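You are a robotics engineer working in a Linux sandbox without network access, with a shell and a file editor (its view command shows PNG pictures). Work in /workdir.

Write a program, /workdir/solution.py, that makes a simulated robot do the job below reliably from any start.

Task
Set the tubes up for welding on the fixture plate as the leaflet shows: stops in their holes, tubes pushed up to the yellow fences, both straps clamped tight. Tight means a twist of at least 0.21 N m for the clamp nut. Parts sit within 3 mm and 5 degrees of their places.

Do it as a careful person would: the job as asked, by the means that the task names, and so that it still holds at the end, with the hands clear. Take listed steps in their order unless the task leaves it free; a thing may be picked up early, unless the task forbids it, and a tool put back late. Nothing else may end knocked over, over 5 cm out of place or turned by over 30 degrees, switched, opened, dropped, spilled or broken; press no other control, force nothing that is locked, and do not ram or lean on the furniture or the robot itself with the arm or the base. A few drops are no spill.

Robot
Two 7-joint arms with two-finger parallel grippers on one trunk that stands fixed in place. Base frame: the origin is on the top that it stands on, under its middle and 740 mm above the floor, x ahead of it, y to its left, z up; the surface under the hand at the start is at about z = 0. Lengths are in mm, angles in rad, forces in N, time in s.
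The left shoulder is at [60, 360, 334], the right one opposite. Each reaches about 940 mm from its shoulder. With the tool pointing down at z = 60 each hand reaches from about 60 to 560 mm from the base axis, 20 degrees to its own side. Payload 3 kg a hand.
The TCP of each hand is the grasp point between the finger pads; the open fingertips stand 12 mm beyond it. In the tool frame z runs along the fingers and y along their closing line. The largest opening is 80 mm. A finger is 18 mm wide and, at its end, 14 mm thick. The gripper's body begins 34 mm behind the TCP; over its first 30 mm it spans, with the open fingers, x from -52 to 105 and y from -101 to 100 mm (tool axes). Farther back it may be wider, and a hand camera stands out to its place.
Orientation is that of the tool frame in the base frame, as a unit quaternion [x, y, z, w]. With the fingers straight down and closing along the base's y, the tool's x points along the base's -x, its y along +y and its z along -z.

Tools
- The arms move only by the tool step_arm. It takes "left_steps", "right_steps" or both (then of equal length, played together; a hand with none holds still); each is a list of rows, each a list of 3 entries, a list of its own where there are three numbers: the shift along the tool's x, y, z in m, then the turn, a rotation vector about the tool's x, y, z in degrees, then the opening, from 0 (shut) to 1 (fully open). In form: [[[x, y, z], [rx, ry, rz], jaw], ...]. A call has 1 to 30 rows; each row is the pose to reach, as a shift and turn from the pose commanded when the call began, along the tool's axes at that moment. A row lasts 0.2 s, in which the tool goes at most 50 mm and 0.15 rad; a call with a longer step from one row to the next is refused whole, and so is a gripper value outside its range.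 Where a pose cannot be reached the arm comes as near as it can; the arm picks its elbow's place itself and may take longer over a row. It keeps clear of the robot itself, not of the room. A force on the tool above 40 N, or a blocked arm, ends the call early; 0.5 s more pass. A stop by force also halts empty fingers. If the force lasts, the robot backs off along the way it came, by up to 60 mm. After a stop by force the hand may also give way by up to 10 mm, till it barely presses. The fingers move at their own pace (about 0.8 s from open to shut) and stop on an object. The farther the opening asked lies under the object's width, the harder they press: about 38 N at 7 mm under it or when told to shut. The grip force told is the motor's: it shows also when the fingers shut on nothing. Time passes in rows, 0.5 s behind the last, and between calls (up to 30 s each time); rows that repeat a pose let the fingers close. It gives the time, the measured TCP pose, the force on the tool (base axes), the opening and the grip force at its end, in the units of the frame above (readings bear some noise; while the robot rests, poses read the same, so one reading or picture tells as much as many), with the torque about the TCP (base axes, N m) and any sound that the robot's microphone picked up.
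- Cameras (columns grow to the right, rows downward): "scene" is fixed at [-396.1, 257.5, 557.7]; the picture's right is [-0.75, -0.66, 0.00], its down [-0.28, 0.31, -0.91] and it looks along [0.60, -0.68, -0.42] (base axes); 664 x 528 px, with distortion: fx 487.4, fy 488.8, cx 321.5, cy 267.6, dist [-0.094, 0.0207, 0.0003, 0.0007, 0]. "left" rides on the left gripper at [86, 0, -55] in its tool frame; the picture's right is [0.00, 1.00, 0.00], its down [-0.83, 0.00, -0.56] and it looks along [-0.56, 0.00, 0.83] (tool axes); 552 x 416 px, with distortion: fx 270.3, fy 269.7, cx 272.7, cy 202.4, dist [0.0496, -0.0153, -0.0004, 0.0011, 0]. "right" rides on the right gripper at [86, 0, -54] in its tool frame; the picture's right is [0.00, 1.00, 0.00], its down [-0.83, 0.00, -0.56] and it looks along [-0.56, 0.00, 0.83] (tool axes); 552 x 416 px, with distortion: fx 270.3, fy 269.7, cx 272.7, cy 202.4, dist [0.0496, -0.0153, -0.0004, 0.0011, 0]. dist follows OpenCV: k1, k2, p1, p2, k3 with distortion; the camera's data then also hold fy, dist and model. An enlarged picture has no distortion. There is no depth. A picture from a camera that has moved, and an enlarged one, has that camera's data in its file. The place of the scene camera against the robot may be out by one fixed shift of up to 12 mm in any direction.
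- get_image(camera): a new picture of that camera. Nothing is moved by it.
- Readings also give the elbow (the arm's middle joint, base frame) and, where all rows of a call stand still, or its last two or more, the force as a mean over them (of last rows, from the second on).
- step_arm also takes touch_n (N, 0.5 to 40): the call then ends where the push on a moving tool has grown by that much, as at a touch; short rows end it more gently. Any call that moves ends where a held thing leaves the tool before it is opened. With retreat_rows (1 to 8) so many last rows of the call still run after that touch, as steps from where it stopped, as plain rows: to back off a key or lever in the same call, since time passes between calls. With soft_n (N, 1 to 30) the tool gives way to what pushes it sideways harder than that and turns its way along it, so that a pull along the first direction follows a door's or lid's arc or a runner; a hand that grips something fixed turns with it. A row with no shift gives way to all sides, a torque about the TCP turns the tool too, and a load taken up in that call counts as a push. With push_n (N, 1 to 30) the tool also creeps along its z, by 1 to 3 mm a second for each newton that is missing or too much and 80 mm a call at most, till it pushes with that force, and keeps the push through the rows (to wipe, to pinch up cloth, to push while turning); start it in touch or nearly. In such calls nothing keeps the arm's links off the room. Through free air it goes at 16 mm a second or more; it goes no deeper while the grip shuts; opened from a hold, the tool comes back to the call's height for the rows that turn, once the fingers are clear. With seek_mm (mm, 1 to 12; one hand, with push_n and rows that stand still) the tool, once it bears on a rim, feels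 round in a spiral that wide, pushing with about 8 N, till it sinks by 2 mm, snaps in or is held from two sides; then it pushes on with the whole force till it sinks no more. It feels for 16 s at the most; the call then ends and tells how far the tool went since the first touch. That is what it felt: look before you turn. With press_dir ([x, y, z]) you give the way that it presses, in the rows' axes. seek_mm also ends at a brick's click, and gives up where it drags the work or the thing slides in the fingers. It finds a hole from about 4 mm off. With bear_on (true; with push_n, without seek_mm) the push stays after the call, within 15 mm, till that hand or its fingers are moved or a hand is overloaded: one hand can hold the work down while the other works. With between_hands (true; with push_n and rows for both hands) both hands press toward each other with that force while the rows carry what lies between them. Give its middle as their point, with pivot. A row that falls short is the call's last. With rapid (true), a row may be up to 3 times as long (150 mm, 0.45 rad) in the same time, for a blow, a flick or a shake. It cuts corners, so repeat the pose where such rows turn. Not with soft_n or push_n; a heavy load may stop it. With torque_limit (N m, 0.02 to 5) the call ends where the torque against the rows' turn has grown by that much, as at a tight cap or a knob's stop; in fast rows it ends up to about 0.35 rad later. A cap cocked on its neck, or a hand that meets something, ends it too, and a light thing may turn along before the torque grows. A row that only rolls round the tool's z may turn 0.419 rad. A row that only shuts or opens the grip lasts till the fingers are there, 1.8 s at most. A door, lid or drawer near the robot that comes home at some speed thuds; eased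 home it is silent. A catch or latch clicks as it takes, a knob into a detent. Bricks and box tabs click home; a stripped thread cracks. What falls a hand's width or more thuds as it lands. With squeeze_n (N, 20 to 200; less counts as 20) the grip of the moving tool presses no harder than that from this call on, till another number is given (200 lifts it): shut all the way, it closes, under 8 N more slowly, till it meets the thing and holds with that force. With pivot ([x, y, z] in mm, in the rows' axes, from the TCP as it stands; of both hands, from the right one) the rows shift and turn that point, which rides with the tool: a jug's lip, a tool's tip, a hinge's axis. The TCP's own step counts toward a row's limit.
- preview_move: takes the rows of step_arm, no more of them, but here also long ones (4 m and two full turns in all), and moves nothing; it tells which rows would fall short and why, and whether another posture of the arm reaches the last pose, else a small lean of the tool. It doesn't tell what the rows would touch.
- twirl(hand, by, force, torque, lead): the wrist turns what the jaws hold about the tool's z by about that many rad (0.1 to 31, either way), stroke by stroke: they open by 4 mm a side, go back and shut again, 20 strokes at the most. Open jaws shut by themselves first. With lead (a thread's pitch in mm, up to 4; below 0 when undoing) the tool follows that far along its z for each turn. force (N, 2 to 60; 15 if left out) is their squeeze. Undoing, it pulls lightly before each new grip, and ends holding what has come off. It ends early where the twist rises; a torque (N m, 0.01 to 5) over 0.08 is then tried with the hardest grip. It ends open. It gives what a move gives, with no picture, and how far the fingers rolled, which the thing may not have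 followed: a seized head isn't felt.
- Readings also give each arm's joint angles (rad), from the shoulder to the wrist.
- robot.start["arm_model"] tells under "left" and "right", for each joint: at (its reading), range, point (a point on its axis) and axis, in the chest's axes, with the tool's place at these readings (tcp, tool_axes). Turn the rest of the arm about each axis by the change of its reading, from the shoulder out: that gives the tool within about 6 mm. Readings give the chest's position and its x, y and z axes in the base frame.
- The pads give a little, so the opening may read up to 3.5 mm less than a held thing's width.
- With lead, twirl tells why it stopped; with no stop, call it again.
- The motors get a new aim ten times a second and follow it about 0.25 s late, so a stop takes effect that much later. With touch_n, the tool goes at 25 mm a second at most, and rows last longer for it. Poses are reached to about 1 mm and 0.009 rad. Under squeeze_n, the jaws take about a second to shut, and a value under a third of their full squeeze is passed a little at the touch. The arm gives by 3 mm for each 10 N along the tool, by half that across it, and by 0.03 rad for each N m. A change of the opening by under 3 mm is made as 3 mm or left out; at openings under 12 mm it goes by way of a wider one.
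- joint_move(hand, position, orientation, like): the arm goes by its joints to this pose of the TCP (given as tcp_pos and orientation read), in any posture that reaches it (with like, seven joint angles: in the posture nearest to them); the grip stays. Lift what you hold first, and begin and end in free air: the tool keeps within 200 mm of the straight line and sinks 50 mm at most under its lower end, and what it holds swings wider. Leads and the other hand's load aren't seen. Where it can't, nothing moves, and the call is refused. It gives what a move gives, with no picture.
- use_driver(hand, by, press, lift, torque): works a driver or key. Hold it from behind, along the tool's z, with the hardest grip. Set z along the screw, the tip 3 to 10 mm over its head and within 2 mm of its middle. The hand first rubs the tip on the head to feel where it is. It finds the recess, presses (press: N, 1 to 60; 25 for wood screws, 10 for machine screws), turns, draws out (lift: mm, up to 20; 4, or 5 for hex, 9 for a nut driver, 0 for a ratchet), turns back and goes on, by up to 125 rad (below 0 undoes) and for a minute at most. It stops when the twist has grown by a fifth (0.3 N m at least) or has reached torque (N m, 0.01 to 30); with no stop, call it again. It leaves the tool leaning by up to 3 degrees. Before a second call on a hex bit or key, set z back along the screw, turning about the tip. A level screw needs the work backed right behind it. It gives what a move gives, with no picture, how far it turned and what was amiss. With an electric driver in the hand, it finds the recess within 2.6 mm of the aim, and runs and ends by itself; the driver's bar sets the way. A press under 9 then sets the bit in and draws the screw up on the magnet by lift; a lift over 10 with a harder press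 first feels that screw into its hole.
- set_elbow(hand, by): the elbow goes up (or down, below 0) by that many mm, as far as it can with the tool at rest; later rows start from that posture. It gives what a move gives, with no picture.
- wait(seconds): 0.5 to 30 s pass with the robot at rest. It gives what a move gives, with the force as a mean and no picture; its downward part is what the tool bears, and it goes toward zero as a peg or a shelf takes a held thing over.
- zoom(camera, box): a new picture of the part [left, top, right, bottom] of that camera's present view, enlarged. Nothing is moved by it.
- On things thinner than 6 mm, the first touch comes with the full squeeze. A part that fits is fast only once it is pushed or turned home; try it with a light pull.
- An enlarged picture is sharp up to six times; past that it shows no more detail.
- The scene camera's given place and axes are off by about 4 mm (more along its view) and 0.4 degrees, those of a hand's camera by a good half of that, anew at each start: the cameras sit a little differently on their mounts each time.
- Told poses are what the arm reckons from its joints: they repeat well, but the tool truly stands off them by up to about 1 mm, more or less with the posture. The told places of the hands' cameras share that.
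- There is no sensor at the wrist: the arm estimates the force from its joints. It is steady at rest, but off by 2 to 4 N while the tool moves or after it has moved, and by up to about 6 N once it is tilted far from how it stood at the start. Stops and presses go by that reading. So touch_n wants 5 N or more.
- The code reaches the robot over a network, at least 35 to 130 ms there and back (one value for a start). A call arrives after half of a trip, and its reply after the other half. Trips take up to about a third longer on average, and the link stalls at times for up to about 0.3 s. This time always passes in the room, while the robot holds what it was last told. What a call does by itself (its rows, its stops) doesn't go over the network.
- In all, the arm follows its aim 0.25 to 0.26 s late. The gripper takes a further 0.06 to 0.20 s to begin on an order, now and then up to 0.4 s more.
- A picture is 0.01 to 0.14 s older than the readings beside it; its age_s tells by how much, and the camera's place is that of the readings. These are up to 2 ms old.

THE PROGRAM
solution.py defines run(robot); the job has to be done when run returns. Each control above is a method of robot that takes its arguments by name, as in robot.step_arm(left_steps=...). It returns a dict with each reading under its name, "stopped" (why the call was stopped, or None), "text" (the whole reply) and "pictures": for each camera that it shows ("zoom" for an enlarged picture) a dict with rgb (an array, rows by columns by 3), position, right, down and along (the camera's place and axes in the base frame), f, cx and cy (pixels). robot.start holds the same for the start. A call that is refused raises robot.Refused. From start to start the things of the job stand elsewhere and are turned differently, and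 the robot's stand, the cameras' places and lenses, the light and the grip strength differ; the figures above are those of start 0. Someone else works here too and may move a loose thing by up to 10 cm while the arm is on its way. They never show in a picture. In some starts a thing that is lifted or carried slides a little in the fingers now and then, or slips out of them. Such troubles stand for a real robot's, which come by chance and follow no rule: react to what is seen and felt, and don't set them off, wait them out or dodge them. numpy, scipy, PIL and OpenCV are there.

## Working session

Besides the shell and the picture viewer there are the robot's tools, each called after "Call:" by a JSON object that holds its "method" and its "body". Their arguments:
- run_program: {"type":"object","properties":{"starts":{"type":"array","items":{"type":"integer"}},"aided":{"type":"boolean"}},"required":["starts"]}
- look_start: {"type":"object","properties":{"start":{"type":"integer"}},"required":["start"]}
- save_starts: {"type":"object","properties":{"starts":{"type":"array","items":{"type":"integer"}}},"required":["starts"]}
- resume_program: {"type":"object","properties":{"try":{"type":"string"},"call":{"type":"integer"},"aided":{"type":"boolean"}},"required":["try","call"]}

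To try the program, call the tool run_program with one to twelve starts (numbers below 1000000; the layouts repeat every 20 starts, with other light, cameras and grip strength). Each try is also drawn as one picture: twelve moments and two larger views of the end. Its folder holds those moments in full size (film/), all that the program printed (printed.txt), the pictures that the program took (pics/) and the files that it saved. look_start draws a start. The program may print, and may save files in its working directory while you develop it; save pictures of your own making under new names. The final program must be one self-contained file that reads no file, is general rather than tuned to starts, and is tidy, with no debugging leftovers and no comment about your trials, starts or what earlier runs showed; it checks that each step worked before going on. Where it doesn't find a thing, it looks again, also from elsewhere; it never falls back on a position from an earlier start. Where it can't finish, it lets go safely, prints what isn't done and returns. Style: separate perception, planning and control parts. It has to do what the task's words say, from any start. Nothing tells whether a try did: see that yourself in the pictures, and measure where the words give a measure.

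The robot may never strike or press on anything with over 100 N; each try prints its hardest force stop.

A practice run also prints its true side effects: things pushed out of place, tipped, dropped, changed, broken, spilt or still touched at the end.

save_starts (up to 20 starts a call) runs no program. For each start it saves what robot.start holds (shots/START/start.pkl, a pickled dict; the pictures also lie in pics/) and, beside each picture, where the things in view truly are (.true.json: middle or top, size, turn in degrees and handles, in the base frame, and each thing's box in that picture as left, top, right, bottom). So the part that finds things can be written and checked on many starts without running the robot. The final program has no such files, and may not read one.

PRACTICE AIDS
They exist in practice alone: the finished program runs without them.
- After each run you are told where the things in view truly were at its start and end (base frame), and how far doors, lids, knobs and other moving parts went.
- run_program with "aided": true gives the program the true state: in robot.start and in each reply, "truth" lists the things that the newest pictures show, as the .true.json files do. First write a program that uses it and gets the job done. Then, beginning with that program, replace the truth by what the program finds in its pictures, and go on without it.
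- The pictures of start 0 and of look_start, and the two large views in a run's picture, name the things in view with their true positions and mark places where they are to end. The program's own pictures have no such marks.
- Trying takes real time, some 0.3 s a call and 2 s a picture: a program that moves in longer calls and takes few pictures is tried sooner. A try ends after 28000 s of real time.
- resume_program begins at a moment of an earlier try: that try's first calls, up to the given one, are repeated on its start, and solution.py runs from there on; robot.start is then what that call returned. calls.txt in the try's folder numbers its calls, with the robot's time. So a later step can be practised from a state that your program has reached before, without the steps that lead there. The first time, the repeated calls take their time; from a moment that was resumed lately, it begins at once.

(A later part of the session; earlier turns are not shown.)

```bash
cd /workdir; cat src/80_job.py; cat exp/debug.py; cat tools/mock.py
```

```text
# ======================================================================================
# The job: the leaflet's steps
# ======================================================================================

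ATTEMPTS = 7             # at one step
SETBACKS = 40            # in all
SEATED = 2.0             # how far above its place a part may come to a stand
THREAD_LEAD = 1.25
THREAD_RUN = 7.7         # that a nut goes down from where it meets the thread
NUT_OPENING = 40.0
CLAMP_TWIST = 0.42       # N m
SLIPPING_TWIST = 0.28    # N m, asked for where the pads slip before that

STEPS = ([("put_in", STOP, seat) for seat in STOP_SEATS]
         + [("put_in", LONG_TUBE, FAR_TUBE_SEAT), ("push_home", LONG_TUBE, FAR_TUBE_SEAT),
            ("put_in", LONG_TUBE, NEAR_TUBE_SEAT), ("push_back", LONG_TUBE, NEAR_TUBE_SEAT)]
         + [("put_in", SHORT_TUBE, seat) for seat in SHORT_TUBE_SEATS]
         + [("push_home", SHORT_TUBE, SHORT_TUBE_SEATS[0]), ("push_home", LONG_TUBE, NEAR_TUBE_SEAT),
            ("check", LONG_TUBE, NEAR_TUBE_SEAT)]
         + [("put_in", STRAP, seat) for seat in STRAP_SEATS] + [("check", STRAP, STRAP_SEATS[-1])]
         + [(action, NUT, seat) for seat in NUT_SEATS for action in ("put_in", "tighten")]
         + [("check", NUT, NUT_SEATS[-1])])


def drop_points(seat):
    """Where a part may be let go for a seat, as shifts along the plate's axes with costs."""
    if seat is FAR_TUBE_SEAT:
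        return [((-21, -9, 0), 0.0)]
    if seat is NEAR_TUBE_SEAT:
        return [((x, -y, 0), y / 50) for x in (20, 28) for y in (9, 50, 80, 110)]
    if seat is SHORT_TUBE_SEATS[0]:
        return [((-1, -0.8, z), z / 2) for z in (5.5, 9.5)]
    if seat in SHORT_TUBE_SEATS:
        return [((-1, 0, 0), 0.0)]
    if seat in NUT_SEATS:
        return [((0, 0, THREAD_RUN), 0.0)]
    return [((0, 0, 0), 0.0)]


class Job:
    def __init__(self, robot):
        self.robot = robot
        self.hand = Hand(robot)
        self.scene = Scene()
        self.planner = Planner(self.scene)
        self.lookout = Lookout(self.hand, self.planner)

    # ---- moving one part ----

    def check_way(self, way, station, part=None):
        """Makes sure that a way which has been shifted is still free and in reach."""
        room = hand_clearance(between(way, 7), station.opening, self.scene.solids(part)).min()
        if room < 0.3:
            raise Misfit("there is less room for the hand than it seemed")
        if not self.hand.reaches(*way):
            self.planner.failed.append(way[-1])
            raise Misfit("the arm cannot follow the way")

    def hover_over(self, part, station):
        """Goes to a station and looks again; returns its way, fitted to the part."""
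        self.hand.travel(station, self.scene.solids())
        planned = part.pose
        try:
            self.lookout.remeasure(part)
        except Trouble:
            self.planner.failed.append(station.tool)
            raise
        motion = part.pose @ planned.inverse()
        if part.kind.is_round and part.is_upright and planned.R[2, 2] > 0.9:
            motion = Pose(part.pose.p - planned.p)
        if np.trace(motion.R) < 2.9:
            raise Misfit(f"{part} lies otherwise than it seemed")
        way = station.moved(motion)
        self.check_way(way, station, part)
        return way

    def pick(self, transfer):
        part = transfer.part
        way = self.hover_over(part, transfer.pick)
        if self.hand.descend(way) > SEATED:
            self.planner.failed.append(way[-1])
            raise Trouble(f"the fingers met something beside {part}")
        off = self.hand.pose.twist_to(way[-1]) * (1, 0, 1, 0, 1, 0)
        self.hand.grasp(part.kind, Pose().nudged(off) @ transfer.grip.tool.inverse())
        self.scene.parts.remove(part)
        self.hand.withdraw()

    def carry(self, targets, station=None, exactly=True):
        """Brings the held part over one of the targets; returns the way down and the station."""
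        hand, scene = self.hand, self.scene
        for _ in range(3):
            station = station or self.planner.placing(hand.held, hand.held.pose.inverse(), targets)
            if station is None:
                break
            try:
                hand.travel(station, scene.solids())
                shift = plate_shift(self.lookout.measure_held(exactly), scene)
                way = station.moved(station.label.shifted(shift)
                                    @ hand.held.pose.inverse() @ station.tool.inverse())
                self.check_way(way, station)
                return way, station
            except Misfit:
                station = None
        return None

    def lower(self, way):
        """Sets the held part down; where it meets a rim, it feels for its place."""
        hand, kind = self.hand, self.hand.held.kind
        gap = hand.descend(way, {STOP: 15, SHORT_TUBE: 28, STRAP: 26, NUT: 7}.get(kind, 5))
        if kind is SHORT_TUBE:
            for shift in ((-1.5, 0, 0), (1.5, 0, 0), (0, 1.2, 0), (0, -1.2, 0)):
                if gap > kind.size[2] - 9:
                    shifted = [pose.shifted(self.scene.plate.R @ shift) for pose in way[-2:]]
                    hand.withdraw(1)
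                    gap = hand.descend(shifted, 28)
            hand.way_out = way[-2::-1]
            gap -= kind.size[2] - 9 - SEATED
        elif gap > SEATED and kind is not LONG_TUBE:
            hand.bear_down(12, seek_mm=4)
            hand.check_hold()
            gap = hand.pose.p[2] - way[-1].p[2]
        if gap > SEATED:
            raise Trouble(f"the {kind.name} does not go down into its place")

    def let_go(self, station, rest):
        """Opens the fingers; the part drops to the level of the given pose."""
        kind, pose = self.hand.held.kind, self.hand.release(station.opening)
        level = Rotation.align_vectors([rest.R[:, 2]], [pose.R[:, 2]])[0].as_matrix()
        self.scene.parts.append(Part(kind, Pose((*pose.p[:2], rest.p[2]), level @ pose.R)))
        return self.scene.parts[-1]

    def set_aside(self, station=None):
        """Lays the held part on the bare bench."""
        carried = station and self.carry([], station, exactly=False)
        carried = carried or first(self.carry(places, exactly=False)
                                   for places in self.planner.resting_places(self.hand.held))
        if not carried:
            raise Trouble(f"the {self.hand.held.kind.name} cannot be set down in this grip")
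        way, station = carried
        self.hand.descend(way)
        self.let_go(station, station.label)
        self.hand.withdraw()

    def drag(self, stroke):
        hand, part = self.hand, stroke.part
        way = self.hover_over(part, stroke.station)
        hand.descend(way[:3])
        hand.bear_down(12)
        hand.bear_down(12, way[3])
        hand.way_out = way[4:]
        hand.withdraw()
        part.pose = part.pose.shifted(way[3].p - way[2].p)
        self.lookout.remeasure(part)

    def shove(self, stroke):
        hand, way = self.hand, stroke.station.way
        hand.travel(stroke.station, self.scene.solids())
        self.check_way(way, stroke.station, stroke.part)
        if hand.descend(way[:3]) > SEATED:
            raise Trouble(f"the fingers met something beside {stroke.part}")
        heading = unit(way[3].p - way[2].p)
        hand.way_out = way[4:]
        hand.move(way[3].shifted(1.2 * heading), step=4, rest=1, touch_n=14)
        hand.move(hand.commanded.shifted(-3 * heading), step=3)
        hand.withdraw()
        stroke.part.pose = stroke.target

    def fetch(self, kind, targets):
        """Picks a part up in a grip that suits the targets, after making room if need be."""
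        for _ in range(8):
            parts = self.scene.loose(kind)
            if not parts:
                raise Trouble(f"no loose {kind.name} is to be seen")
            transfer = self.planner.transfer(parts, targets)
            if transfer:
                self.pick(transfer)
                return transfer.place
            errand = first(map(self.planner.freeing, parts))
            if errand is None:
                break
            if isinstance(errand, Stroke):
                self.drag(errand)
            else:
                self.pick(errand)
                self.set_aside(errand.place)
        raise Trouble(f"no {kind.name} can be gripped")

    # ---- the steps ----

    def put_in(self, kind, seat):
        """Brings a part to its seat, or next to it if it is to be pushed or screwed home."""
        plate = self.scene.plate
        targets = [(plate @ seat.shifted(shift), cost) for shift, cost in drop_points(seat)]
        carried = self.carry(targets, self.fetch(kind, targets))
        if not carried:
            raise Trouble(f"the {kind.name} cannot be put in with this grip")
        way, station = carried
        self.lower(way)
        rest = plate @ seat
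        if kind is NUT:
            rest = rest.shifted((THREAD_RUN - self.start_thread()) * UP)
        part = self.let_go(station, rest)
        part.seat = seat
        if kind.is_round:
            part.pose = rest

    def push_home(self, kind, seat, slack=0.0):
        """Pushes a tube up to the left fence and across to its place, till it is seen there."""
        part, place = self.scene.seated(seat), self.scene.plate @ seat.shifted((-slack, 0, 0))
        for tolerance in (1.0, 1.2, 1.7, 2.0, 2.3, 2.3):
            self.lookout.inspect(part)
            along, across, _ = part.pose.R.T @ (place.p - part.pose.p)
            askew = abs(np.sin(part.pose.yaw - place.yaw)) * kind.half[0]
            if kind is LONG_TUBE and abs(along) > tolerance + 0.3:
                stroke = self.planner.shoving(part, 0, along, (0, 3, -3))
            elif abs(across) + askew / 2 > tolerance:
                spots = kind.half[0] * np.array([0, .18, -.18, .36, -.36, .55, -.55])
                stroke = self.planner.shoving(part, 1, across, spots)
            else:
                return
            if stroke is None:
                raise Trouble(f"there is no room to push {part}")
            self.shove(stroke)
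        raise Trouble(f"{part} does not go home")

    def push_back(self, kind, seat):
        """Brings the near tube close to its stops, so that the short ones fit in."""
        if not all(map(self.scene.seated, SHORT_TUBE_SEATS)):
            self.push_home(kind, seat, slack=1.8)

    def start_thread(self):
        """Turns the held nut back on the stud's tip, then on; tells how far it has gone down."""
        hand = self.hand
        centre = hand.commanded.p - UP
        back, on = roll_range(hand.joints, NUT_OPENING + 8, self.scene.furniture)
        back = hand.roll(centre, np.clip(on - 3.0, back, 0), 0.15)
        turned = hand.roll(centre, min(on - back, 3.0), 0.12, THREAD_LEAD, torque_limit=CLAMP_TWIST)
        hand.check_hold()
        return turned * THREAD_LEAD / (2 * np.pi)

    def tighten(self, kind, seat):
        """Runs a nut down stroke by stroke, till it has twice withstood the twist on the strap."""
        hand, nut, home = self.hand, self.scene.seated(seat), self.scene.plate @ seat
        station = self.planner.turning(nut)
        if station is None:
            raise Trouble(f"there is no room to turn {nut}")
        way = self.hover_over(nut, station)
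        if hand.descend(way) > SEATED:
            raise Trouble(f"the fingers met something beside {nut}")
        grip_height = hand.commanded.p - nut.pose.p
        left, stalls = nut.pose.p[2] - home.p[2], 0
        while stalls < 2 or left > 1.5:
            if left < -3 or stalls > 4:
                raise Trouble(f"{nut} does not get tight on its strap")
            centre = nut.pose.p + grip_height
            back, on = roll_range(hand.joints, station.opening, self.scene.furniture)
            back = hand.roll(centre, np.clip(on - 3.3, back, 0), 0.35)
            hand.grasp(NUT, hand.pose.inverse() @ nut.pose)
            turned = hand.roll(centre, min(on - back, 3.3), 0.12, THREAD_LEAD,
                               torque_limit=CLAMP_TWIST if left > -0.5 else SLIPPING_TWIST)
            has_stalled = "torque" in (hand.reply["stopped"] or "")
            stalls = (stalls if turned < 0.6 else 0) + 1 if has_stalled else 0
            hand.release(NUT_OPENING)
            left -= max(turned, 0.1) * THREAD_LEAD / (2 * np.pi)
            nut.pose.p[2] = home.p[2] + max(left, 0)

    def check(self, *_):
        """Measures all parts on the fixture, and opens the steps again for those that are off."""
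        scene = self.scene
        if not self.lookout.check_fixture():
            raise Trouble("a part has left its place")
        for part in scene.parts:
            if part.seat is not None and not part.kind.is_round:
                along, across, turn = scene.off_seat(part, part.seat)
                if np.hypot(along, across) > 2.6 or turn > np.radians(4):
                    self.reopen(part)
                    raise Misfit(f"{part} is {np.hypot(along, across):.1f} mm and "
                                 f"{np.degrees(turn):.1f} degrees off")

    def reopen(self, part):
        """A strap is to be laid on anew, a tube to be pushed once more."""
        if part.kind is STRAP and not any(map(self.scene.seated, NUT_SEATS)):
            part.seat = None
        for tube in (part, *map(self.scene.seated, SEATS[LONG_TUBE])):
            tube.done.clear()

    def open_steps(self):
        return [(action, kind, seat) for action, kind, seat in STEPS
                if not self.scene.seated(seat)
                or action not in {"put_in", *self.scene.seated(seat).done}]

    def free_hand(self):
        self.hand.withdraw()
        if self.hand.held:
            self.set_aside()

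    def recover(self, attempt):
        """After trouble: empties the hand and looks round."""
        for _ in range(3):
            try:
                self.free_hand()
                return self.lookout.survey(attempt)
            except Trouble as trouble:
                print(f"Once more: {trouble}.")
        raise Trouble("the hand cannot get free")

    def work(self):
        """Takes the first open step, till none is left."""
        rest_left_arm(self.robot)
        self.lookout.first_survey()
        setbacks = []
        while self.open_steps():
            action, kind, seat = step = self.open_steps()[0]
            if setbacks.count(step) >= ATTEMPTS or len(setbacks) >= SETBACKS:
                raise Trouble(f"the attempts with the {kind.name} have run out")
            try:
                getattr(self, action)(kind, seat)
                self.hand.withdraw()
                self.scene.seated(seat).done.add(action)
            except Misfit as misfit:
                print(f"Planning anew: {misfit}.")
                setbacks.append(step)
                if self.hand.held:
                    self.recover(len(setbacks))
            except Trouble as trouble:
                print(f"Looking again: {trouble}.")
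                setbacks.append(step)
                self.recover(len(setbacks))

    def run(self):
        try:
            self.work()
            print("The tubes are set up and both straps are clamped.")
        except Trouble as trouble:
            print(f"The job is not finished: {trouble}.")
            print("Not done: " + ", ".join(f"{action.replace('_', ' ')} ({kind.name})"
                                           for action, kind, _ in self.open_steps()) + ".")
            try:
                self.free_hand()
            except Trouble as further:
                print(f"The hand stays as it is: {further}.")


def run(robot):
    Job(robot).run()


# ---- development only: logging to log.txt and saving of views ----
import pickle, time, builtins
np.set_printoptions(precision=2,suppress=True,linewidth=200)
_log=open('log.txt','w'); _J=[None]; _n=[0]
def log(*a):
    j=_J[0]; builtins.print('%4.0f'%(j.hand.reply.get('clock',0) if j else 0),*a,file=_log,flush=True)
def print(*a):
    log('PRINT',*a)
    if a[0][:1].isupper(): builtins.print(a[0][:130])
def _wrap(cls,name,before=None,after=None):
    f=getattr(cls,name) if cls else globals()[name]
    def g(*a,**k):
        if before: before(*a,**k)
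        t=time.time(); r=f(*a,**k)
        if after: after(r,time.time()-t,*a,**k)
        return r
    setattr(cls,name,g) if cls else globals().__setitem__(name,g)
def _why(a): return re.sub(r'stopped |\(right hand\)|; the commanded pose.*|the force on the tool ','',a.reply['stopped'] or '')[:170]+' '.join(re.findall(r'[^\n]*out of reach[^\n]*',a.reply['text']))[:150]
def _pitch(t): return round(float(np.degrees(np.arccos(-t.R[2,2].clip(-1,1))*np.sign(t.R[2,0]))))
def _tool(t): return '(%.0f,%.0f,%.1f y%d p%d)'%(*t.p,np.degrees(np.arctan2(-t.R[0,1],t.R[1,1])),_pitch(t))
def _keep(v,dt,h,p):
    _n[0]+=1; v.n=_n[0]; d=dict(p); d.update(tool_p=h.pose.p,tool_R=h.pose.R,q=h.joints,opening=h.opening,mount=h.mount,wood=h.wood)
    j=_J[0]; d['parts']=[(x.kind.name,x.pose.p,x.pose.R,x.seat is not None) for x in j.scene.parts]; d['plate']=j.scene.plate and (j.scene.plate.p,j.scene.plate.R)
    d['held']=h.held and (h.held.kind.name,h.held.pose.p,h.held.pose.R)
    pickle.dump(d,open('v%03d.pkl'%_n[0],'wb'))
_wrap(Job,'run',lambda j:_J.__setitem__(0,j)); _wrap(Hand,'view_of',after=_keep)
_wrap(Lookout,'take_stock',after=lambda r,dt,l,v:log('stock v%d'%_n[0],'%.0fs'%dt,[len(l.scene.loose(k)) for k in KINDS],'plate',l.scene.plate.p,'clutter',[c.pose.p.round().tolist() for c in l.scene.clutter if c.pose.p[1]<l.scene.plate.p[1]+330]))
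_SEATS=STOP_SEATS+[FAR_TUBE_SEAT,NEAR_TUBE_SEAT]+SHORT_TUBE_SEATS+STRAP_SEATS+NUT_SEATS
def _dump(j):
    sc=j.scene; P=lambda p:(p.p,p.R); S=lambda l:[(P(s.pose),s.half,s.rounding) for s in l]
    return dict(plate=P(sc.plate),furniture=S(sc.furniture),clutter=S(sc.clutter),bench=sc.bench,bare=sc.bare,mount=j.hand.mount,wood=j.hand.wood,clock=j.hand.reply.get('clock'),
        parts=[(KINDS.index(p.kind),P(p.pose),p.seat and [s is p.seat for s in _SEATS].index(True),p.done) for p in sc.parts])
def _load(j,d):
    sc=j.scene; S=lambda l:[Solid(Pose(*p),h,r) for p,h,r in l]
    sc.plate=Pose(*d['plate']); sc.furniture=S(d['furniture']); sc.clutter=S(d['clutter']); sc.bench=d['bench']; sc.bare=d['bare']; j.hand.mount=d['mount']; j.hand.wood=d['wood']
    sc.parts=[Part(KINDS[k],Pose(*p),None if s is None else _SEATS[s],*dn) for k,p,s,*dn in d['parts']]
_ck=[0]
def _checkpoint(j,k,s):
    _ck[0]+=1; log('== put_in',k.name,s.p,'ck%d'%_ck[0]); pickle.dump(_dump(j),open('ck%d.pkl'%_ck[0],'wb'))
_wrap(Job,'put_in',_checkpoint); _wrap(Job,'tighten',lambda j,k,s:log('== tighten'))
if 'CHECKPOINT' in globals():
    import base64
    Lookout.first_survey=lambda l:_load(_J[0],pickle.loads(base64.b64decode(CHECKPOINT)))
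    rest_left_arm=lambda robot:None
_wrap(Job,'pick',lambda j,t:log('pick',t.part,'cost %.1f %.1f %.1f'%(t.grip.cost,t.pick.cost,t.place.cost),_tool(t.pick.tool),'->',_tool(t.place.tool),'open',t.pick.opening,t.place.opening),lambda r,dt,j,t:log('  picked w',j.hand.opening,'F',j.hand.force))
_wrap(None,'settle',after=lambda r,dt,p,v,s,*a:len(v)<3 and log('  settle v%d'%v[0].n,p.kind.name,'m %.2f s %.2f'%(r.match,r.seen),'d',r.part.pose.p-p.pose.p,'at',r.part.pose.p,'sd',r.spread[:2]))
_wrap(None,'fit_held',after=lambda r,dt,p,v:log('  held v%d'%v[0].n,'m %.2f s %.2f'%(r.match,r.seen),'d',(r.part.pose.p-p.pose.p)@v[0].tool.R,'deg',np.degrees(Rotation.from_matrix(r.part.pose.R@p.pose.R.T).as_rotvec()@v[0].tool.R),'sd',r.spread[[0,2]]))
_wrap(None,'plate_shift',after=lambda r,dt,v,s:log('  shift',r[:2]))
_wrap(Hand,'descend',after=lambda r,dt,h,w,*a:log('  descend gap %.1f'%r,'off',(h.pose.p-w[-1].p)[:2],'cmd',h.commanded.p-w[-1].p,'deg %.2f'%np.degrees(np.linalg.norm(h.pose.twist_to(w[-1])[3:])),'F',h.force,_why(h)))
_wrap(Hand,'bear_down',after=lambda r,dt,h,*a,**k:log('  bear',r,k,h.pose.p,'F',h.force,_why(h)))
_wrap(Lookout,'inspect',after=lambda r,dt,l,p,*a:log('  inspect v%d'%_n[0],p.kind.name,l.scene.plate.inverse()(p.pose.p)-(p.seat.p if p.seat else 0),'deg %.2f'%np.degrees(wrap(p.pose.yaw-l.scene.plate.yaw,np.pi/2))))
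_wrap(Job,'shove',lambda j,s:log('shove',s.part,s.target.p-s.part.pose.p,_tool(s.station.way[2]),'cost %.1f'%s.station.cost))
_wrap(Job,'drag',lambda j,s:log('drag',s.part,s.target.p-s.part.pose.p,_tool(s.station.way[2]),'cost %.1f'%s.station.cost))
_wrap(Arm,'play',after=lambda r,dt,a,p,**k:((not r and 'push_n' not in k and k.get('touch_n')!=TOUCH) or k.get('touch_n',0)>10) and log('  play',r,a.pose.p,'want',p[-1].p,'F',a.force,_why(a)))
_wrap(Arm,'swing_to',after=lambda r,dt,a,q,*x:(not r or np.abs(a.joints-q).max()>0.2) and log('  swing',r,q,a.joints,a.reply['stopped']))
_wrap(Planner,'freeing',after=lambda r,dt,pl,p,*a:log('freeing',p,type(r).__name__,r and r.part,'%.0fs'%dt))
_wrap(Hand,'roll',after=lambda r,dt,h,c,a,*x,**k:'torque_limit' in k and (h.reply['stopped'] or abs(r-a)>0.1 or a<2) and log('  roll %.2f of %.2f'%(r,a),h.pose.p,'T',h.torque[2],k['torque_limit'],_why(h)[:50]))
_wrap(Job,'tighten',after=lambda r,dt,j,k,s:log('  tight',j.hand.pose.p,j.hand.joints))
_wrap(Lookout,'review_seats',after=lambda r,dt,l,v:log('  review v%d'%_n[0],r,' '.join('%s(%.1f,%.1f,%.1f)'%(p.kind.name[:2],*(l.scene.plate.inverse()(p.pose.p)-p.seat.p)[:2],np.degrees(l.scene.off_seat(p,p.seat)[2])) for p in l.scene.parts if p.seat and not p.kind.is_round)))
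# offline run of the job with perfect perception and ideal motion: mock.py [-v] [-m] layouts (layout:seed with -m moves parts at random)
import sys,pickle,time; sys.path.insert(0,'/workdir')
import core; from core import *
exec(open('/workdir/exp/truth.py').read())
np.set_printoptions(precision=1,suppress=True,linewidth=170)
V='-v' in sys.argv; PATHS='-p' in sys.argv
def _pitch(t): return round(float(np.degrees(np.arccos(-t.R[2,2].clip(-1,1))*np.sign(t.R[2,0]))))
def _tool(t): return '(%.0f,%.0f,%.0f y%d p%d)'%(*t.p,np.degrees(np.arctan2(-t.R[0,1],t.R[1,1])),_pitch(t))
class FakeHand(Hand):
    def __init__(s):
        s.joints=np.array([0,-0.3,0,2.2,0,1.2,0.]); s.pose=s.commanded=Postures(s.joints).tool(); s.opening=80.; s.held=None; s.way_out=[]; s.reply={'stopped':None}; s.left=0
    def goto(s,p):
        q=inverse_kinematics(p); q=q[posture_room(q,[])>-30] if len(q) else q
        if len(q): s.joints=q[joint_distance(q,s.joints).argmin()]
        s.pose=s.commanded=p
    def play(s,poses,**o):
        s.reply={'stopped':None}
        if 'torque_limit' in o:
            s.left+=1
            if J.scene.seated(J.step[2]) and J.scene.seated(J.step[2]).pose.p[2]<63.2: s.reply={'stopped':'torque'}; return False
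        for p in poses[::3]+poses[-1:]: s.goto(p)
        return True
    def reaches(s,*t): return True
    def set_opening(s,o,**k): s.opening=max(o,30.) if o==0 and J.step[0]!='push_home' and J.step[0]!='push_back' else o
    def swing_to(s,q): s.joints=q; s.pose=s.commanded=Postures(q).tool(); return True
    def travel(s,st,solids):
        if PATHS: return Hand.travel(s,st,solids)
        s.withdraw(); s.opening=s.opening if s.held else st.opening; s.swing_to(st.postures[(st.costs+0.5*joint_distance(st.postures,s.joints)).argmin()])
    def look(s): return None
class FakeLookout(Lookout):
    def first_survey(s): pass
    def survey(s,a=0): pass
    def remeasure(s,p): pass
    def measure_held(s,e): pass
    def review_seats(s,v):
        if len(v)<3: J.notes.append('views%d'%len(v))
        return True
    def inspect(s,part):
        if not s.view(part.pose.p,130+part.kind.size[0]/2.5,np.degrees(part.pose.yaw)+np.array([90,-90,60,-60,120,-120,0,180]),(26,14,34),s.scene.solids()): raise Trouble('no view')
core.plate_shift=lambda *a:np.zeros(3); core.rest_left_arm=lambda r:None
core.print=lambda *a:(J.notes.append(a[0][:90]) if not a[0].startswith(('The tubes are','Not done')) else None, V and print(*a))
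class Mock(Job):
    def __init__(s,sc):
        s.robot=None; s.hand=FakeHand(); s.scene=sc; s.planner=Planner(sc); s.lookout=FakeLookout(s.hand,s.planner); s.notes=[]
    def open_steps(s):
        o=Job.open_steps(s); s.step=o and o[0]; return o
    def pick(s,t):
        if V: print('pick',t.part,'cost %.1f %.1f %.1f'%(t.grip.cost,t.pick.cost,t.place.cost),_tool(t.pick.tool),'->',_tool(t.place.tool),t.pick.opening,t.place.opening,'%.0fs'%(time.time()-t0),flush=True)
        elif t.cost>9 or not t.part.is_upright: s.notes.append('%s%s p%d>p%d c%.0f'%(t.part.kind.name[:2],'' if t.part.is_upright else 'L',_pitch(t.pick.tool),_pitch(t.place.tool),t.cost))
        Job.pick(s,t)
    def set_aside(s,st=None): s.notes.append('aside:'+s.hand.held.kind.name[:5]); Job.set_aside(s,st)
    def drag(s,k):
        s.notes.append('drag:%s %d'%(k.part.kind.name[:5],np.linalg.norm(k.target.p-k.part.pose.p))); Job.drag(s,k)
    def tighten(s,k,seat):
        s.hand.left=0; Job.tighten(s,k,seat)
        if s.hand.left>15: s.notes.append('strokes%d'%s.hand.left)
    def recover(s,a):
        if len(s.notes)>4 and s.notes[-1]==s.notes[-2]: raise Trouble('stuck')
        Job.recover(s,a)
def scene_for(a):
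    sc=true_scene(pickle.load(open(f'/workdir/data/{a.split(":")[0]}/things.pkl','rb'))); (n,b),(r,l)=sc.bench
    sc.bench=np.array([(0.,b-4),(r+4,l)])
    P=map_points(0)[::12,::12].reshape(-1,3); sc.bare=P[(P[:,0]>30)&(P[:,0]<b-34)&(P[:,1]>r+34)&(P[:,1]<sc.plate.p[1]+320)]
    if ':' in a:
        rng=np.random.default_rng(int(a.split(':')[1])*100+int(a.split(':')[0]))
        for p in [sc.loose(k)[rng.integers(k.count)] for k in (STOP,STOP,KINDS[rng.integers(1,5)],KINDS[rng.integers(1,5)])]:
            for _ in range(99):
                d=rot_z(rng.uniform(0,7))[:,0]*rng.uniform(30,100); q=Pose(p.pose.p+d,rot_z(rng.normal(0,.2))@p.pose.R)
                if p.kind is STOP and rng.random()<0.7: q=Pose((*q.p[:2],12),lying_axes(rng.uniform(0,7)))
                B=Part(p.kind,q).balls
                if clearance(B[None],sc.solids(p)[1:]+ROBOT_BASES)[0]>4 and B[:,0].min()>15: p.pose=q; break
    return sc
if __name__=='__main__':
  for a in [x for x in sys.argv[1:] if x[0]!='-']:
    t0=time.time(); J=Mock(scene_for(a)); J.run()
    print(a,'OK' if not J.open_steps() else 'FAIL','%.0fs'%(time.time()-t0),'; '.join(dict.fromkeys(J.notes)) if J.open_steps() else '; '.join(J.notes),flush=True)
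```

```bash
cd /workdir; cat src/30_views.py
```

```text
# ======================================================================================
# Perception: pictures and the outlines in them
# ======================================================================================

TUBE_CORNER = 0.6        # by which the rounding takes a tube's bright top in
SOFT_OUTLINE = 0.7       # over which the sheen on a stop blurs its outline
GLARE = 0.8              # the contrast at which brightness tells an edge better than colour
FINGER_HULLS = [box_surface((-11, 11), (-1.5, 16), (-8, 14), 30),
                np.vstack([box_surface((-11, 11), (4, 16), (-6, 10), 30),
                           box_surface((-13, 13), (8, 30), (-36, -20), 30)])]


def log_chroma(rgb):
    level = np.log(rgb + 4.0)
    return np.stack([level[..., 0] - level[..., 1], level[..., 2] - level[..., 1]], -1)


def wood_chroma(picture):
    """The bench's colour under the present light, against which other colours are told."""
    chroma = log_chroma(cv2.GaussianBlur(picture["rgb"].astype(np.float32), (0, 0), 1.5))
    chroma = chroma.reshape(-1, 2)
    warmth = chroma[:, 0] - chroma[:, 1]
    middle = np.median(chroma[warmth > np.percentile(warmth, 70)], 0)
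    for _ in range(5):
        middle = np.median(chroma[np.linalg.norm(chroma - middle, axis=1) < 0.12], 0)
    return middle


def ramp(value, low, high):
    return np.clip((value - low) / (high - low), 0, 1).astype(np.float32)


class View:
    """A picture of the hand camera, with the camera's pose and maps of its colours."""

    def __init__(self, picture, tool, opening, wood, mount):
        axes = np.c_[picture["right"], picture["down"], picture["along"]]
        self.told = Pose(picture["position"], Rotation.from_matrix(axes).as_matrix())
        self.tool, self.camera = tool, self.told.nudged(mount)
        self.focal = np.array([picture["f"], picture.get("fy", picture["f"])])
        self.centre = np.array([picture["cx"], picture["cy"]])
        self.distortion = np.array(picture.get("dist", np.zeros(5)), float)
        self.rgb = cv2.GaussianBlur(picture["rgb"].astype(np.float32), (0, 0), 0.8)
        self.light = cv2.GaussianBlur((picture["rgb"] / np.float32(255)) ** 2.2, (0, 0), 0.8)
        self.chroma = (log_chroma(self.rgb) - wood).astype(np.float32)
        red, blue = np.moveaxis(self.chroma, -1, 0)
        self.colours = {
            "blue": ramp(blue - red, 0.68, 0.95),
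            "red": ramp(red, 0.3, 0.5),
            "brass": ramp(-blue, 0.14, 0.28) * ramp(-abs(red), -0.35, -0.25),
            "steel": ramp(blue - red, 0.2, 0.34) * ramp(red - blue, -0.9, -0.7),
            "wood": ramp(-abs(blue + 0.03), -0.2, -0.13) * ramp(-abs(red), -0.16, -0.09)}
        self.open = self.beside_fingers(opening)

    def beside_fingers(self, opening):
        mask = np.zeros(self.rgb.shape[:2], np.uint8)
        mask[2:-2, 2:-2] = 1
        for hull, side in itertools.product(FINGER_HULLS, (1, -1)):
            corners = self.project(self.tool((hull + (0, opening / 2, 0)) * (1, side, 1)))
            cv2.fillConvexPoly(mask, cv2.convexHull(corners.round().astype(np.int32)), 0)
        return mask.astype(np.float32)

    @property
    def eye(self):
        return self.camera.p

    def project(self, points):
        local = (points - self.eye) @ self.camera.R
        xy = local[..., :2] / np.maximum(local[..., 2:], 0.05 * np.abs(local).sum(-1)[..., None])
        x, y = np.moveaxis(np.clip(xy, -1.3, 1.3), -1, 0)
        k1, k2, p1, p2, _ = self.distortion
        r2 = x * x + y * y
        bend = np.stack([2 * p1 * x * y + p2 * (r2 + 2 * x * x),
                         2 * p2 * x * y + p1 * (r2 + 2 * y * y)], -1)
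        return (xy * (1 + k1 * r2 + k2 * r2 * r2)[..., None] + bend) * self.focal + self.centre

    def rays(self, pixels):
        """Directions through the pixels, in the camera's own axes."""
        xy = ((np.asarray(pixels, float) - self.centre) / self.focal).reshape(-1, 1, 2)
        xy = cv2.undistortPoints(xy, np.eye(3), self.distortion).reshape(-1, 2)
        return np.c_[xy, np.ones(len(xy))]

    def sample(self, points, *images):
        """The images' values at a two-dimensional array of points; zero outside the picture."""
        pixels = self.project(points).astype(np.float32)
        return [cv2.remap(image, pixels, None, cv2.INTER_LINEAR) for image in images]

    def pixel_size(self, points):
        return np.linalg.norm(points - self.eye, axis=-1) / self.focal[0]

    def sees(self, points, solids):
        """Which points are in the picture, with neither fingers nor solids before them."""
        seen = self.sample(points[None], self.open)[0][0] > 0.99
        back = self.eye - points[seen]
        seen[seen] = free_run(points[seen], unit(back), solids) > np.linalg.norm(back, axis=1)
        return seen

    def clear_of(self, solids, floor=0.0):
        """The mask of the picture where it looks past fingers and solids down to a level."""
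        rows, columns = self.open.shape
        pixels = np.stack(np.meshgrid(np.arange(1.5, columns, 4), np.arange(1.5, rows, 4)), -1)
        ways = unit(self.rays(pixels.reshape(-1, 2))) @ self.camera.R.T
        run = np.minimum(free_run(self.eye[None], ways, solids), 5000)
        clear = (self.eye[2] + run * ways[:, 2] < floor + 0.5).reshape(pixels.shape[:2])
        clear = cv2.resize(clear.astype(np.float32), (columns, rows))
        return cv2.erode((clear > 0.9) * self.open, np.ones((3, 3)))


def on_level(camera, rays, z):
    """Where the rays of a camera meet the level z."""
    rays = rays @ camera.R.T
    return camera.p + rays * ((z - camera.p[2]) / rays[:, 2:])


def free_run(starts, directions, solids):
    """How far each ray runs before it meets one of the solids."""
    run = np.full(len(directions), np.inf)
    for solid in solids:
        half = np.array(solid.half)
        start, way = (starts - solid.pose.p) @ solid.pose.R, directions @ solid.pose.R + 1e-9
        a, b = (-half - start) / way, (half - start) / way
        enter, leave = np.maximum(np.minimum(a, b).max(1), 0.5), np.maximum(a, b).min(1)
        if solid.rounding:
            flat = (way[:, :2] ** 2).sum(1)
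            nearest = np.clip(-(start[:, :2] * way[:, :2]).sum(1) / flat, enter, leave)
            miss = np.linalg.norm(start[:, :2] + nearest[:, None] * way[:, :2], axis=1)
            leave = np.where(miss < half[0], leave, -1)
        run = np.where(enter < leave, np.minimum(run, enter), run)
    return run


@dataclass
class Edges:
    """Points on edges, with the direction across each edge as the eye sees it."""
    points: np.ndarray
    across: np.ndarray       # away from the thing
    outer: np.ndarray        # whether the background lies beyond the edge

    def __getitem__(self, chosen):
        return Edges(self.points[chosen], self.across[chosen], self.outer[chosen])

    @staticmethod
    def joined(pieces):
        return Edges(*(np.concatenate([getattr(piece, name) for piece in pieces])
                       for name in ("points", "across", "outer")))


def edge_piece(frame, eye, points, along, away, outer):
    """Edge points given in a frame, from the direction along the edge and one away from it."""
    across = unit(np.cross(along, points - frame.inverse()(eye)))
    across = across * np.sign((across * away).sum(-1, keepdims=True) + 1e-9)
    return Edges(frame(points), across @ frame.R.T, np.broadcast_to(outer, len(points)))


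def circle(count):
    angles = np.arange(count) * 2 * np.pi / count
    return np.c_[np.cos(angles), np.sin(angles), np.zeros(count)]


def turned_edges(frame, eye, profile):
    """The outline of a convex turned shape and the rim of its top; profile lists (r, z) upward."""
    local, radial, pieces = frame.inverse()(eye), circle(28), []
    slopes = [(0, -1)] + [(b[1] - a[1], a[0] - b[0]) for a, b in zip(profile, profile[1:])] + [(0, 1)]
    normals = [unit(r * radial + z * UP) for r, z in slopes]
    for k, (radius, z) in enumerate(profile):
        points = radius * radial + z * UP
        below, above = (((local - points) * n).sum(1) > 0 for n in normals[k:k + 2])
        outer = below != above
        away = np.where(outer[:, None], normals[k] + normals[k + 1], radial)
        piece = edge_piece(frame, eye, points, np.cross(UP, radial), away, outer)
        pieces.append(piece[outer | (above & (k == len(profile) - 1))])
    (radius, low), (_, high) = profile[:2]
    if np.hypot(*local[:2]) > radius:
        spread = np.arccos(radius / np.hypot(*local[:2]))
        for angle in np.arctan2(local[1], local[0]) + np.array([spread, -spread]):
            away = rot_z(angle)[:, 0]
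            line = radius * away + np.outer(np.arange(low + 1.5, high - 1, 3), UP)
            pieces.append(edge_piece(frame, eye, line, UP, away, True))
    return Edges.joined(pieces)


def bar_edges(solid, eye):
    """The outline of a box."""
    half, local, axes, pieces = np.array(solid.half), solid.pose.inverse()(eye), np.eye(3), []
    for k, a, b in itertools.product(range(3), (1, -1), (1, -1)):
        i, j = (k + 1) % 3, (k + 2) % 3
        if (a * local[i] > half[i]) != (b * local[j] > half[j]):
            away = a * axes[i] + b * axes[j]
            spots = np.linspace(-1, 1, (int(half[0] / 3), 7, 3)[k]) * (half[k] - 2)
            pieces.append(edge_piece(solid.pose, eye, away * half + np.outer(spots, axes[k]),
                                     axes[k], away, True))
    return Edges.joined(pieces)


def top_edges(solid, eye):
    """The edges of a tube's top; its sides mirror the bench and cannot be told from it."""
    (length, width, height), (x, y, _), pieces = solid.half, np.eye(3), []
    for side in (1, -1):
        line = np.outer(np.linspace(4 - length, length - 4, int(length / 3)), x)
        corner = (0, side * (width - TUBE_CORNER), height - TUBE_CORNER)
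        pieces.append(edge_piece(solid.pose, eye, line + corner, x, side * y, True))
        line = np.outer(np.linspace(4 - width, width - 4, 7), y)
        pieces.append(edge_piece(solid.pose, eye, line + (side * length, 0, height), y, side * x,
                                 side * solid.pose.inverse()(eye)[0] < length))
    return Edges.joined(pieces)


def bore_edges(frame, eye, radius, count=16):
    """The rim of a hole round the frame's origin."""
    radial = circle(count)
    return edge_piece(frame, eye, radius * radial, np.cross(UP, radial), -radial, False)


def part_edges(part, eye):
    kind, solids = part.kind, part.solids
    if kind is STOP:
        pieces = []
        for profile, other in zip(STOP_PROFILES, solids[::-1]):
            piece = turned_edges(part.pose, eye, profile)
            beyond = piece.points + 1.5 * piece.across
            way = unit(eye - beyond)
            hidden = np.isfinite(free_run(beyond - 60 * way, way, [other]))
            pieces.append(piece[~hidden | (~piece.outer & (other is solids[1]))])
    elif kind is NUT:
        pieces = [turned_edges(part.pose, eye, NUT_PROFILE)]
    else:
        pieces = [(bar_edges if kind is STRAP else top_edges)(solids[0], eye)]
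    if kind.bore:
        pieces.append(bore_edges(part.pose @ Pose(kind.half[2] * UP), eye, kind.bore / 2))
    return Edges.joined(pieces)


def find_edges(view, edges, colour, reach):
    """How far across from each expected edge the picture has one, and whether it has one."""
    pixel = np.maximum(view.pixel_size(edges.points), SOFT_OUTLINE * (colour == "blue"))
    count = int(np.clip(2 * reach / np.median(pixel), 5, 60))
    steps = np.arange(-count - 4, count + 5) / 2
    line = edges.points[:, None] + (pixel[:, None] * steps)[..., None] * edges.across[:, None]
    light, chroma, inside, free = view.sample(line, view.light, view.chroma,
                                              view.colours[colour or "steel"], view.open)
    slope = np.linalg.norm(light[:, 5:-3] - light[:, 3:-5], axis=-1)
    contrast = slope / (light[:, 4:-4].mean(-1) + 0.02)
    fitting = in_view = (free[:, :-8] > 0.99) & (free[:, 8:] > 0.99)
    if colour:
        ends = 1 - (0.6 if colour == "steel" else 0.9) * inside[:, 8:] * edges.outer[:, None]
        fitting = fitting * inside[:, :-8] * ends
    if colour not in (None, "steel"):
        change = np.linalg.norm(chroma[:, 5:-3] - chroma[:, 3:-5], axis=-1)
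        glaring = (contrast * inside[:, :-8]).max(1) > np.maximum(GLARE, 6 * change.max(1))
        fitting[glaring] = (in_view * inside[:, :-8])[glaring]
        by_colour = edges.outer & ~glaring
        slope[by_colour], contrast[by_colour] = change[by_colour], 2 * change[by_colour]
    peak = np.zeros(slope.shape, bool)
    peak[:, 1:-1] = (slope[:, 1:-1] >= slope[:, :-2]) & (slope[:, 1:-1] >= slope[:, 2:])
    strength = np.minimum(contrast, 0.7) * fitting * peak
    best = (strength * np.exp(-(steps[4:-4] * 2 / count) ** 2)).argmax(1).clip(1, 2 * count - 1)
    rows = np.arange(len(best))
    before, at, after = (slope[rows, best + d] for d in (-1, 0, 1))
    between_samples = np.clip((before - after) / (2 * (before - 2 * at + after) - 1e-9), -0.5, 0.5)
    return (best - count + between_samples) / 2 * pixel, strength[rows, best] > 0.055


@dataclass
class Fit:
    part: Part
    match: float             # the share of the outline in view that the pictures bear out
    seen: float              # the share of the outline that is in view, in the best picture
    spread: np.ndarray       # standard deviations of its shifts and turns


def fit_part(part, views, solids, freedom, reach, axes=None):
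    """Moves a part till its outline matches the views.

    freedom holds standard deviations for shifts and turns along the axes given.
    """
    axes, freedom = np.eye(3) if axes is None else axes, np.array(freedom, float)
    pose, moved = part.pose, np.zeros(6)
    solids = [s for s in solids if s.distance(pose.p) < 350]
    for share in (1, 1, 0.6, 0.35, 0.2, 0):
        rows, gaps, found, sizes, outer, seen = [], [], [], [], [], 0.0
        for view in views:
            edges = part_edges(Part(part.kind, pose), view.eye)
            pixel = view.pixel_size(edges.points)[:, None]
            visible = view.sees(edges.points + 2 * pixel * edges.across + 0.5 * UP, solids)
            visible &= view.sees(edges.points - 2 * pixel * edges.across, [])
            seen = max(seen, visible[edges.outer].mean())
            if visible.sum() >= 4:
                edges = edges[visible]
                gap, is_there = find_edges(view, edges, part.kind.colour, reach * share)
                rows.append(np.c_[edges.across @ axes,
                                  np.cross(edges.points - pose.p, edges.across) @ axes])
                gaps, found = gaps + [gap], found + [is_there]
                sizes, outer = sizes + [pixel[visible, 0]], outer + [edges.outer]
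        if not rows:
            return Fit(part, 0.0, seen, freedom)
        rows, gaps, found, sizes, outer = map(np.concatenate, (rows, gaps, found, sizes, outer))
        noise, step = 0.25 + 0.6 * sizes, np.zeros(6)
        for width in (noise + reach * share, noise + 0.4 * reach * share, noise + 0.2 * reach * share):
            weight = found / noise ** 2 / (1 + ((gaps - rows @ step) / width) ** 2) ** 2 / 4
            stiffness = rows.T @ (weight[:, None] * rows) + np.diag(1 / freedom ** 2)
            step = np.linalg.solve(stiffness, rows.T @ (weight * gaps) - moved / freedom ** 2)
        moved += step
        pose = Pose(pose.p + axes @ step[:3],
                    Rotation.from_rotvec(axes @ step[3:]).as_matrix() @ pose.R)
    close = found & (np.abs(gaps - rows @ step) < np.maximum(2.2 * noise, 1.1))
    return Fit(Part(part.kind, pose, part.seat), close[outer].mean() if outer.any() else 0.0, seen,
               np.sqrt(np.diag(np.linalg.inv(stiffness))))
```

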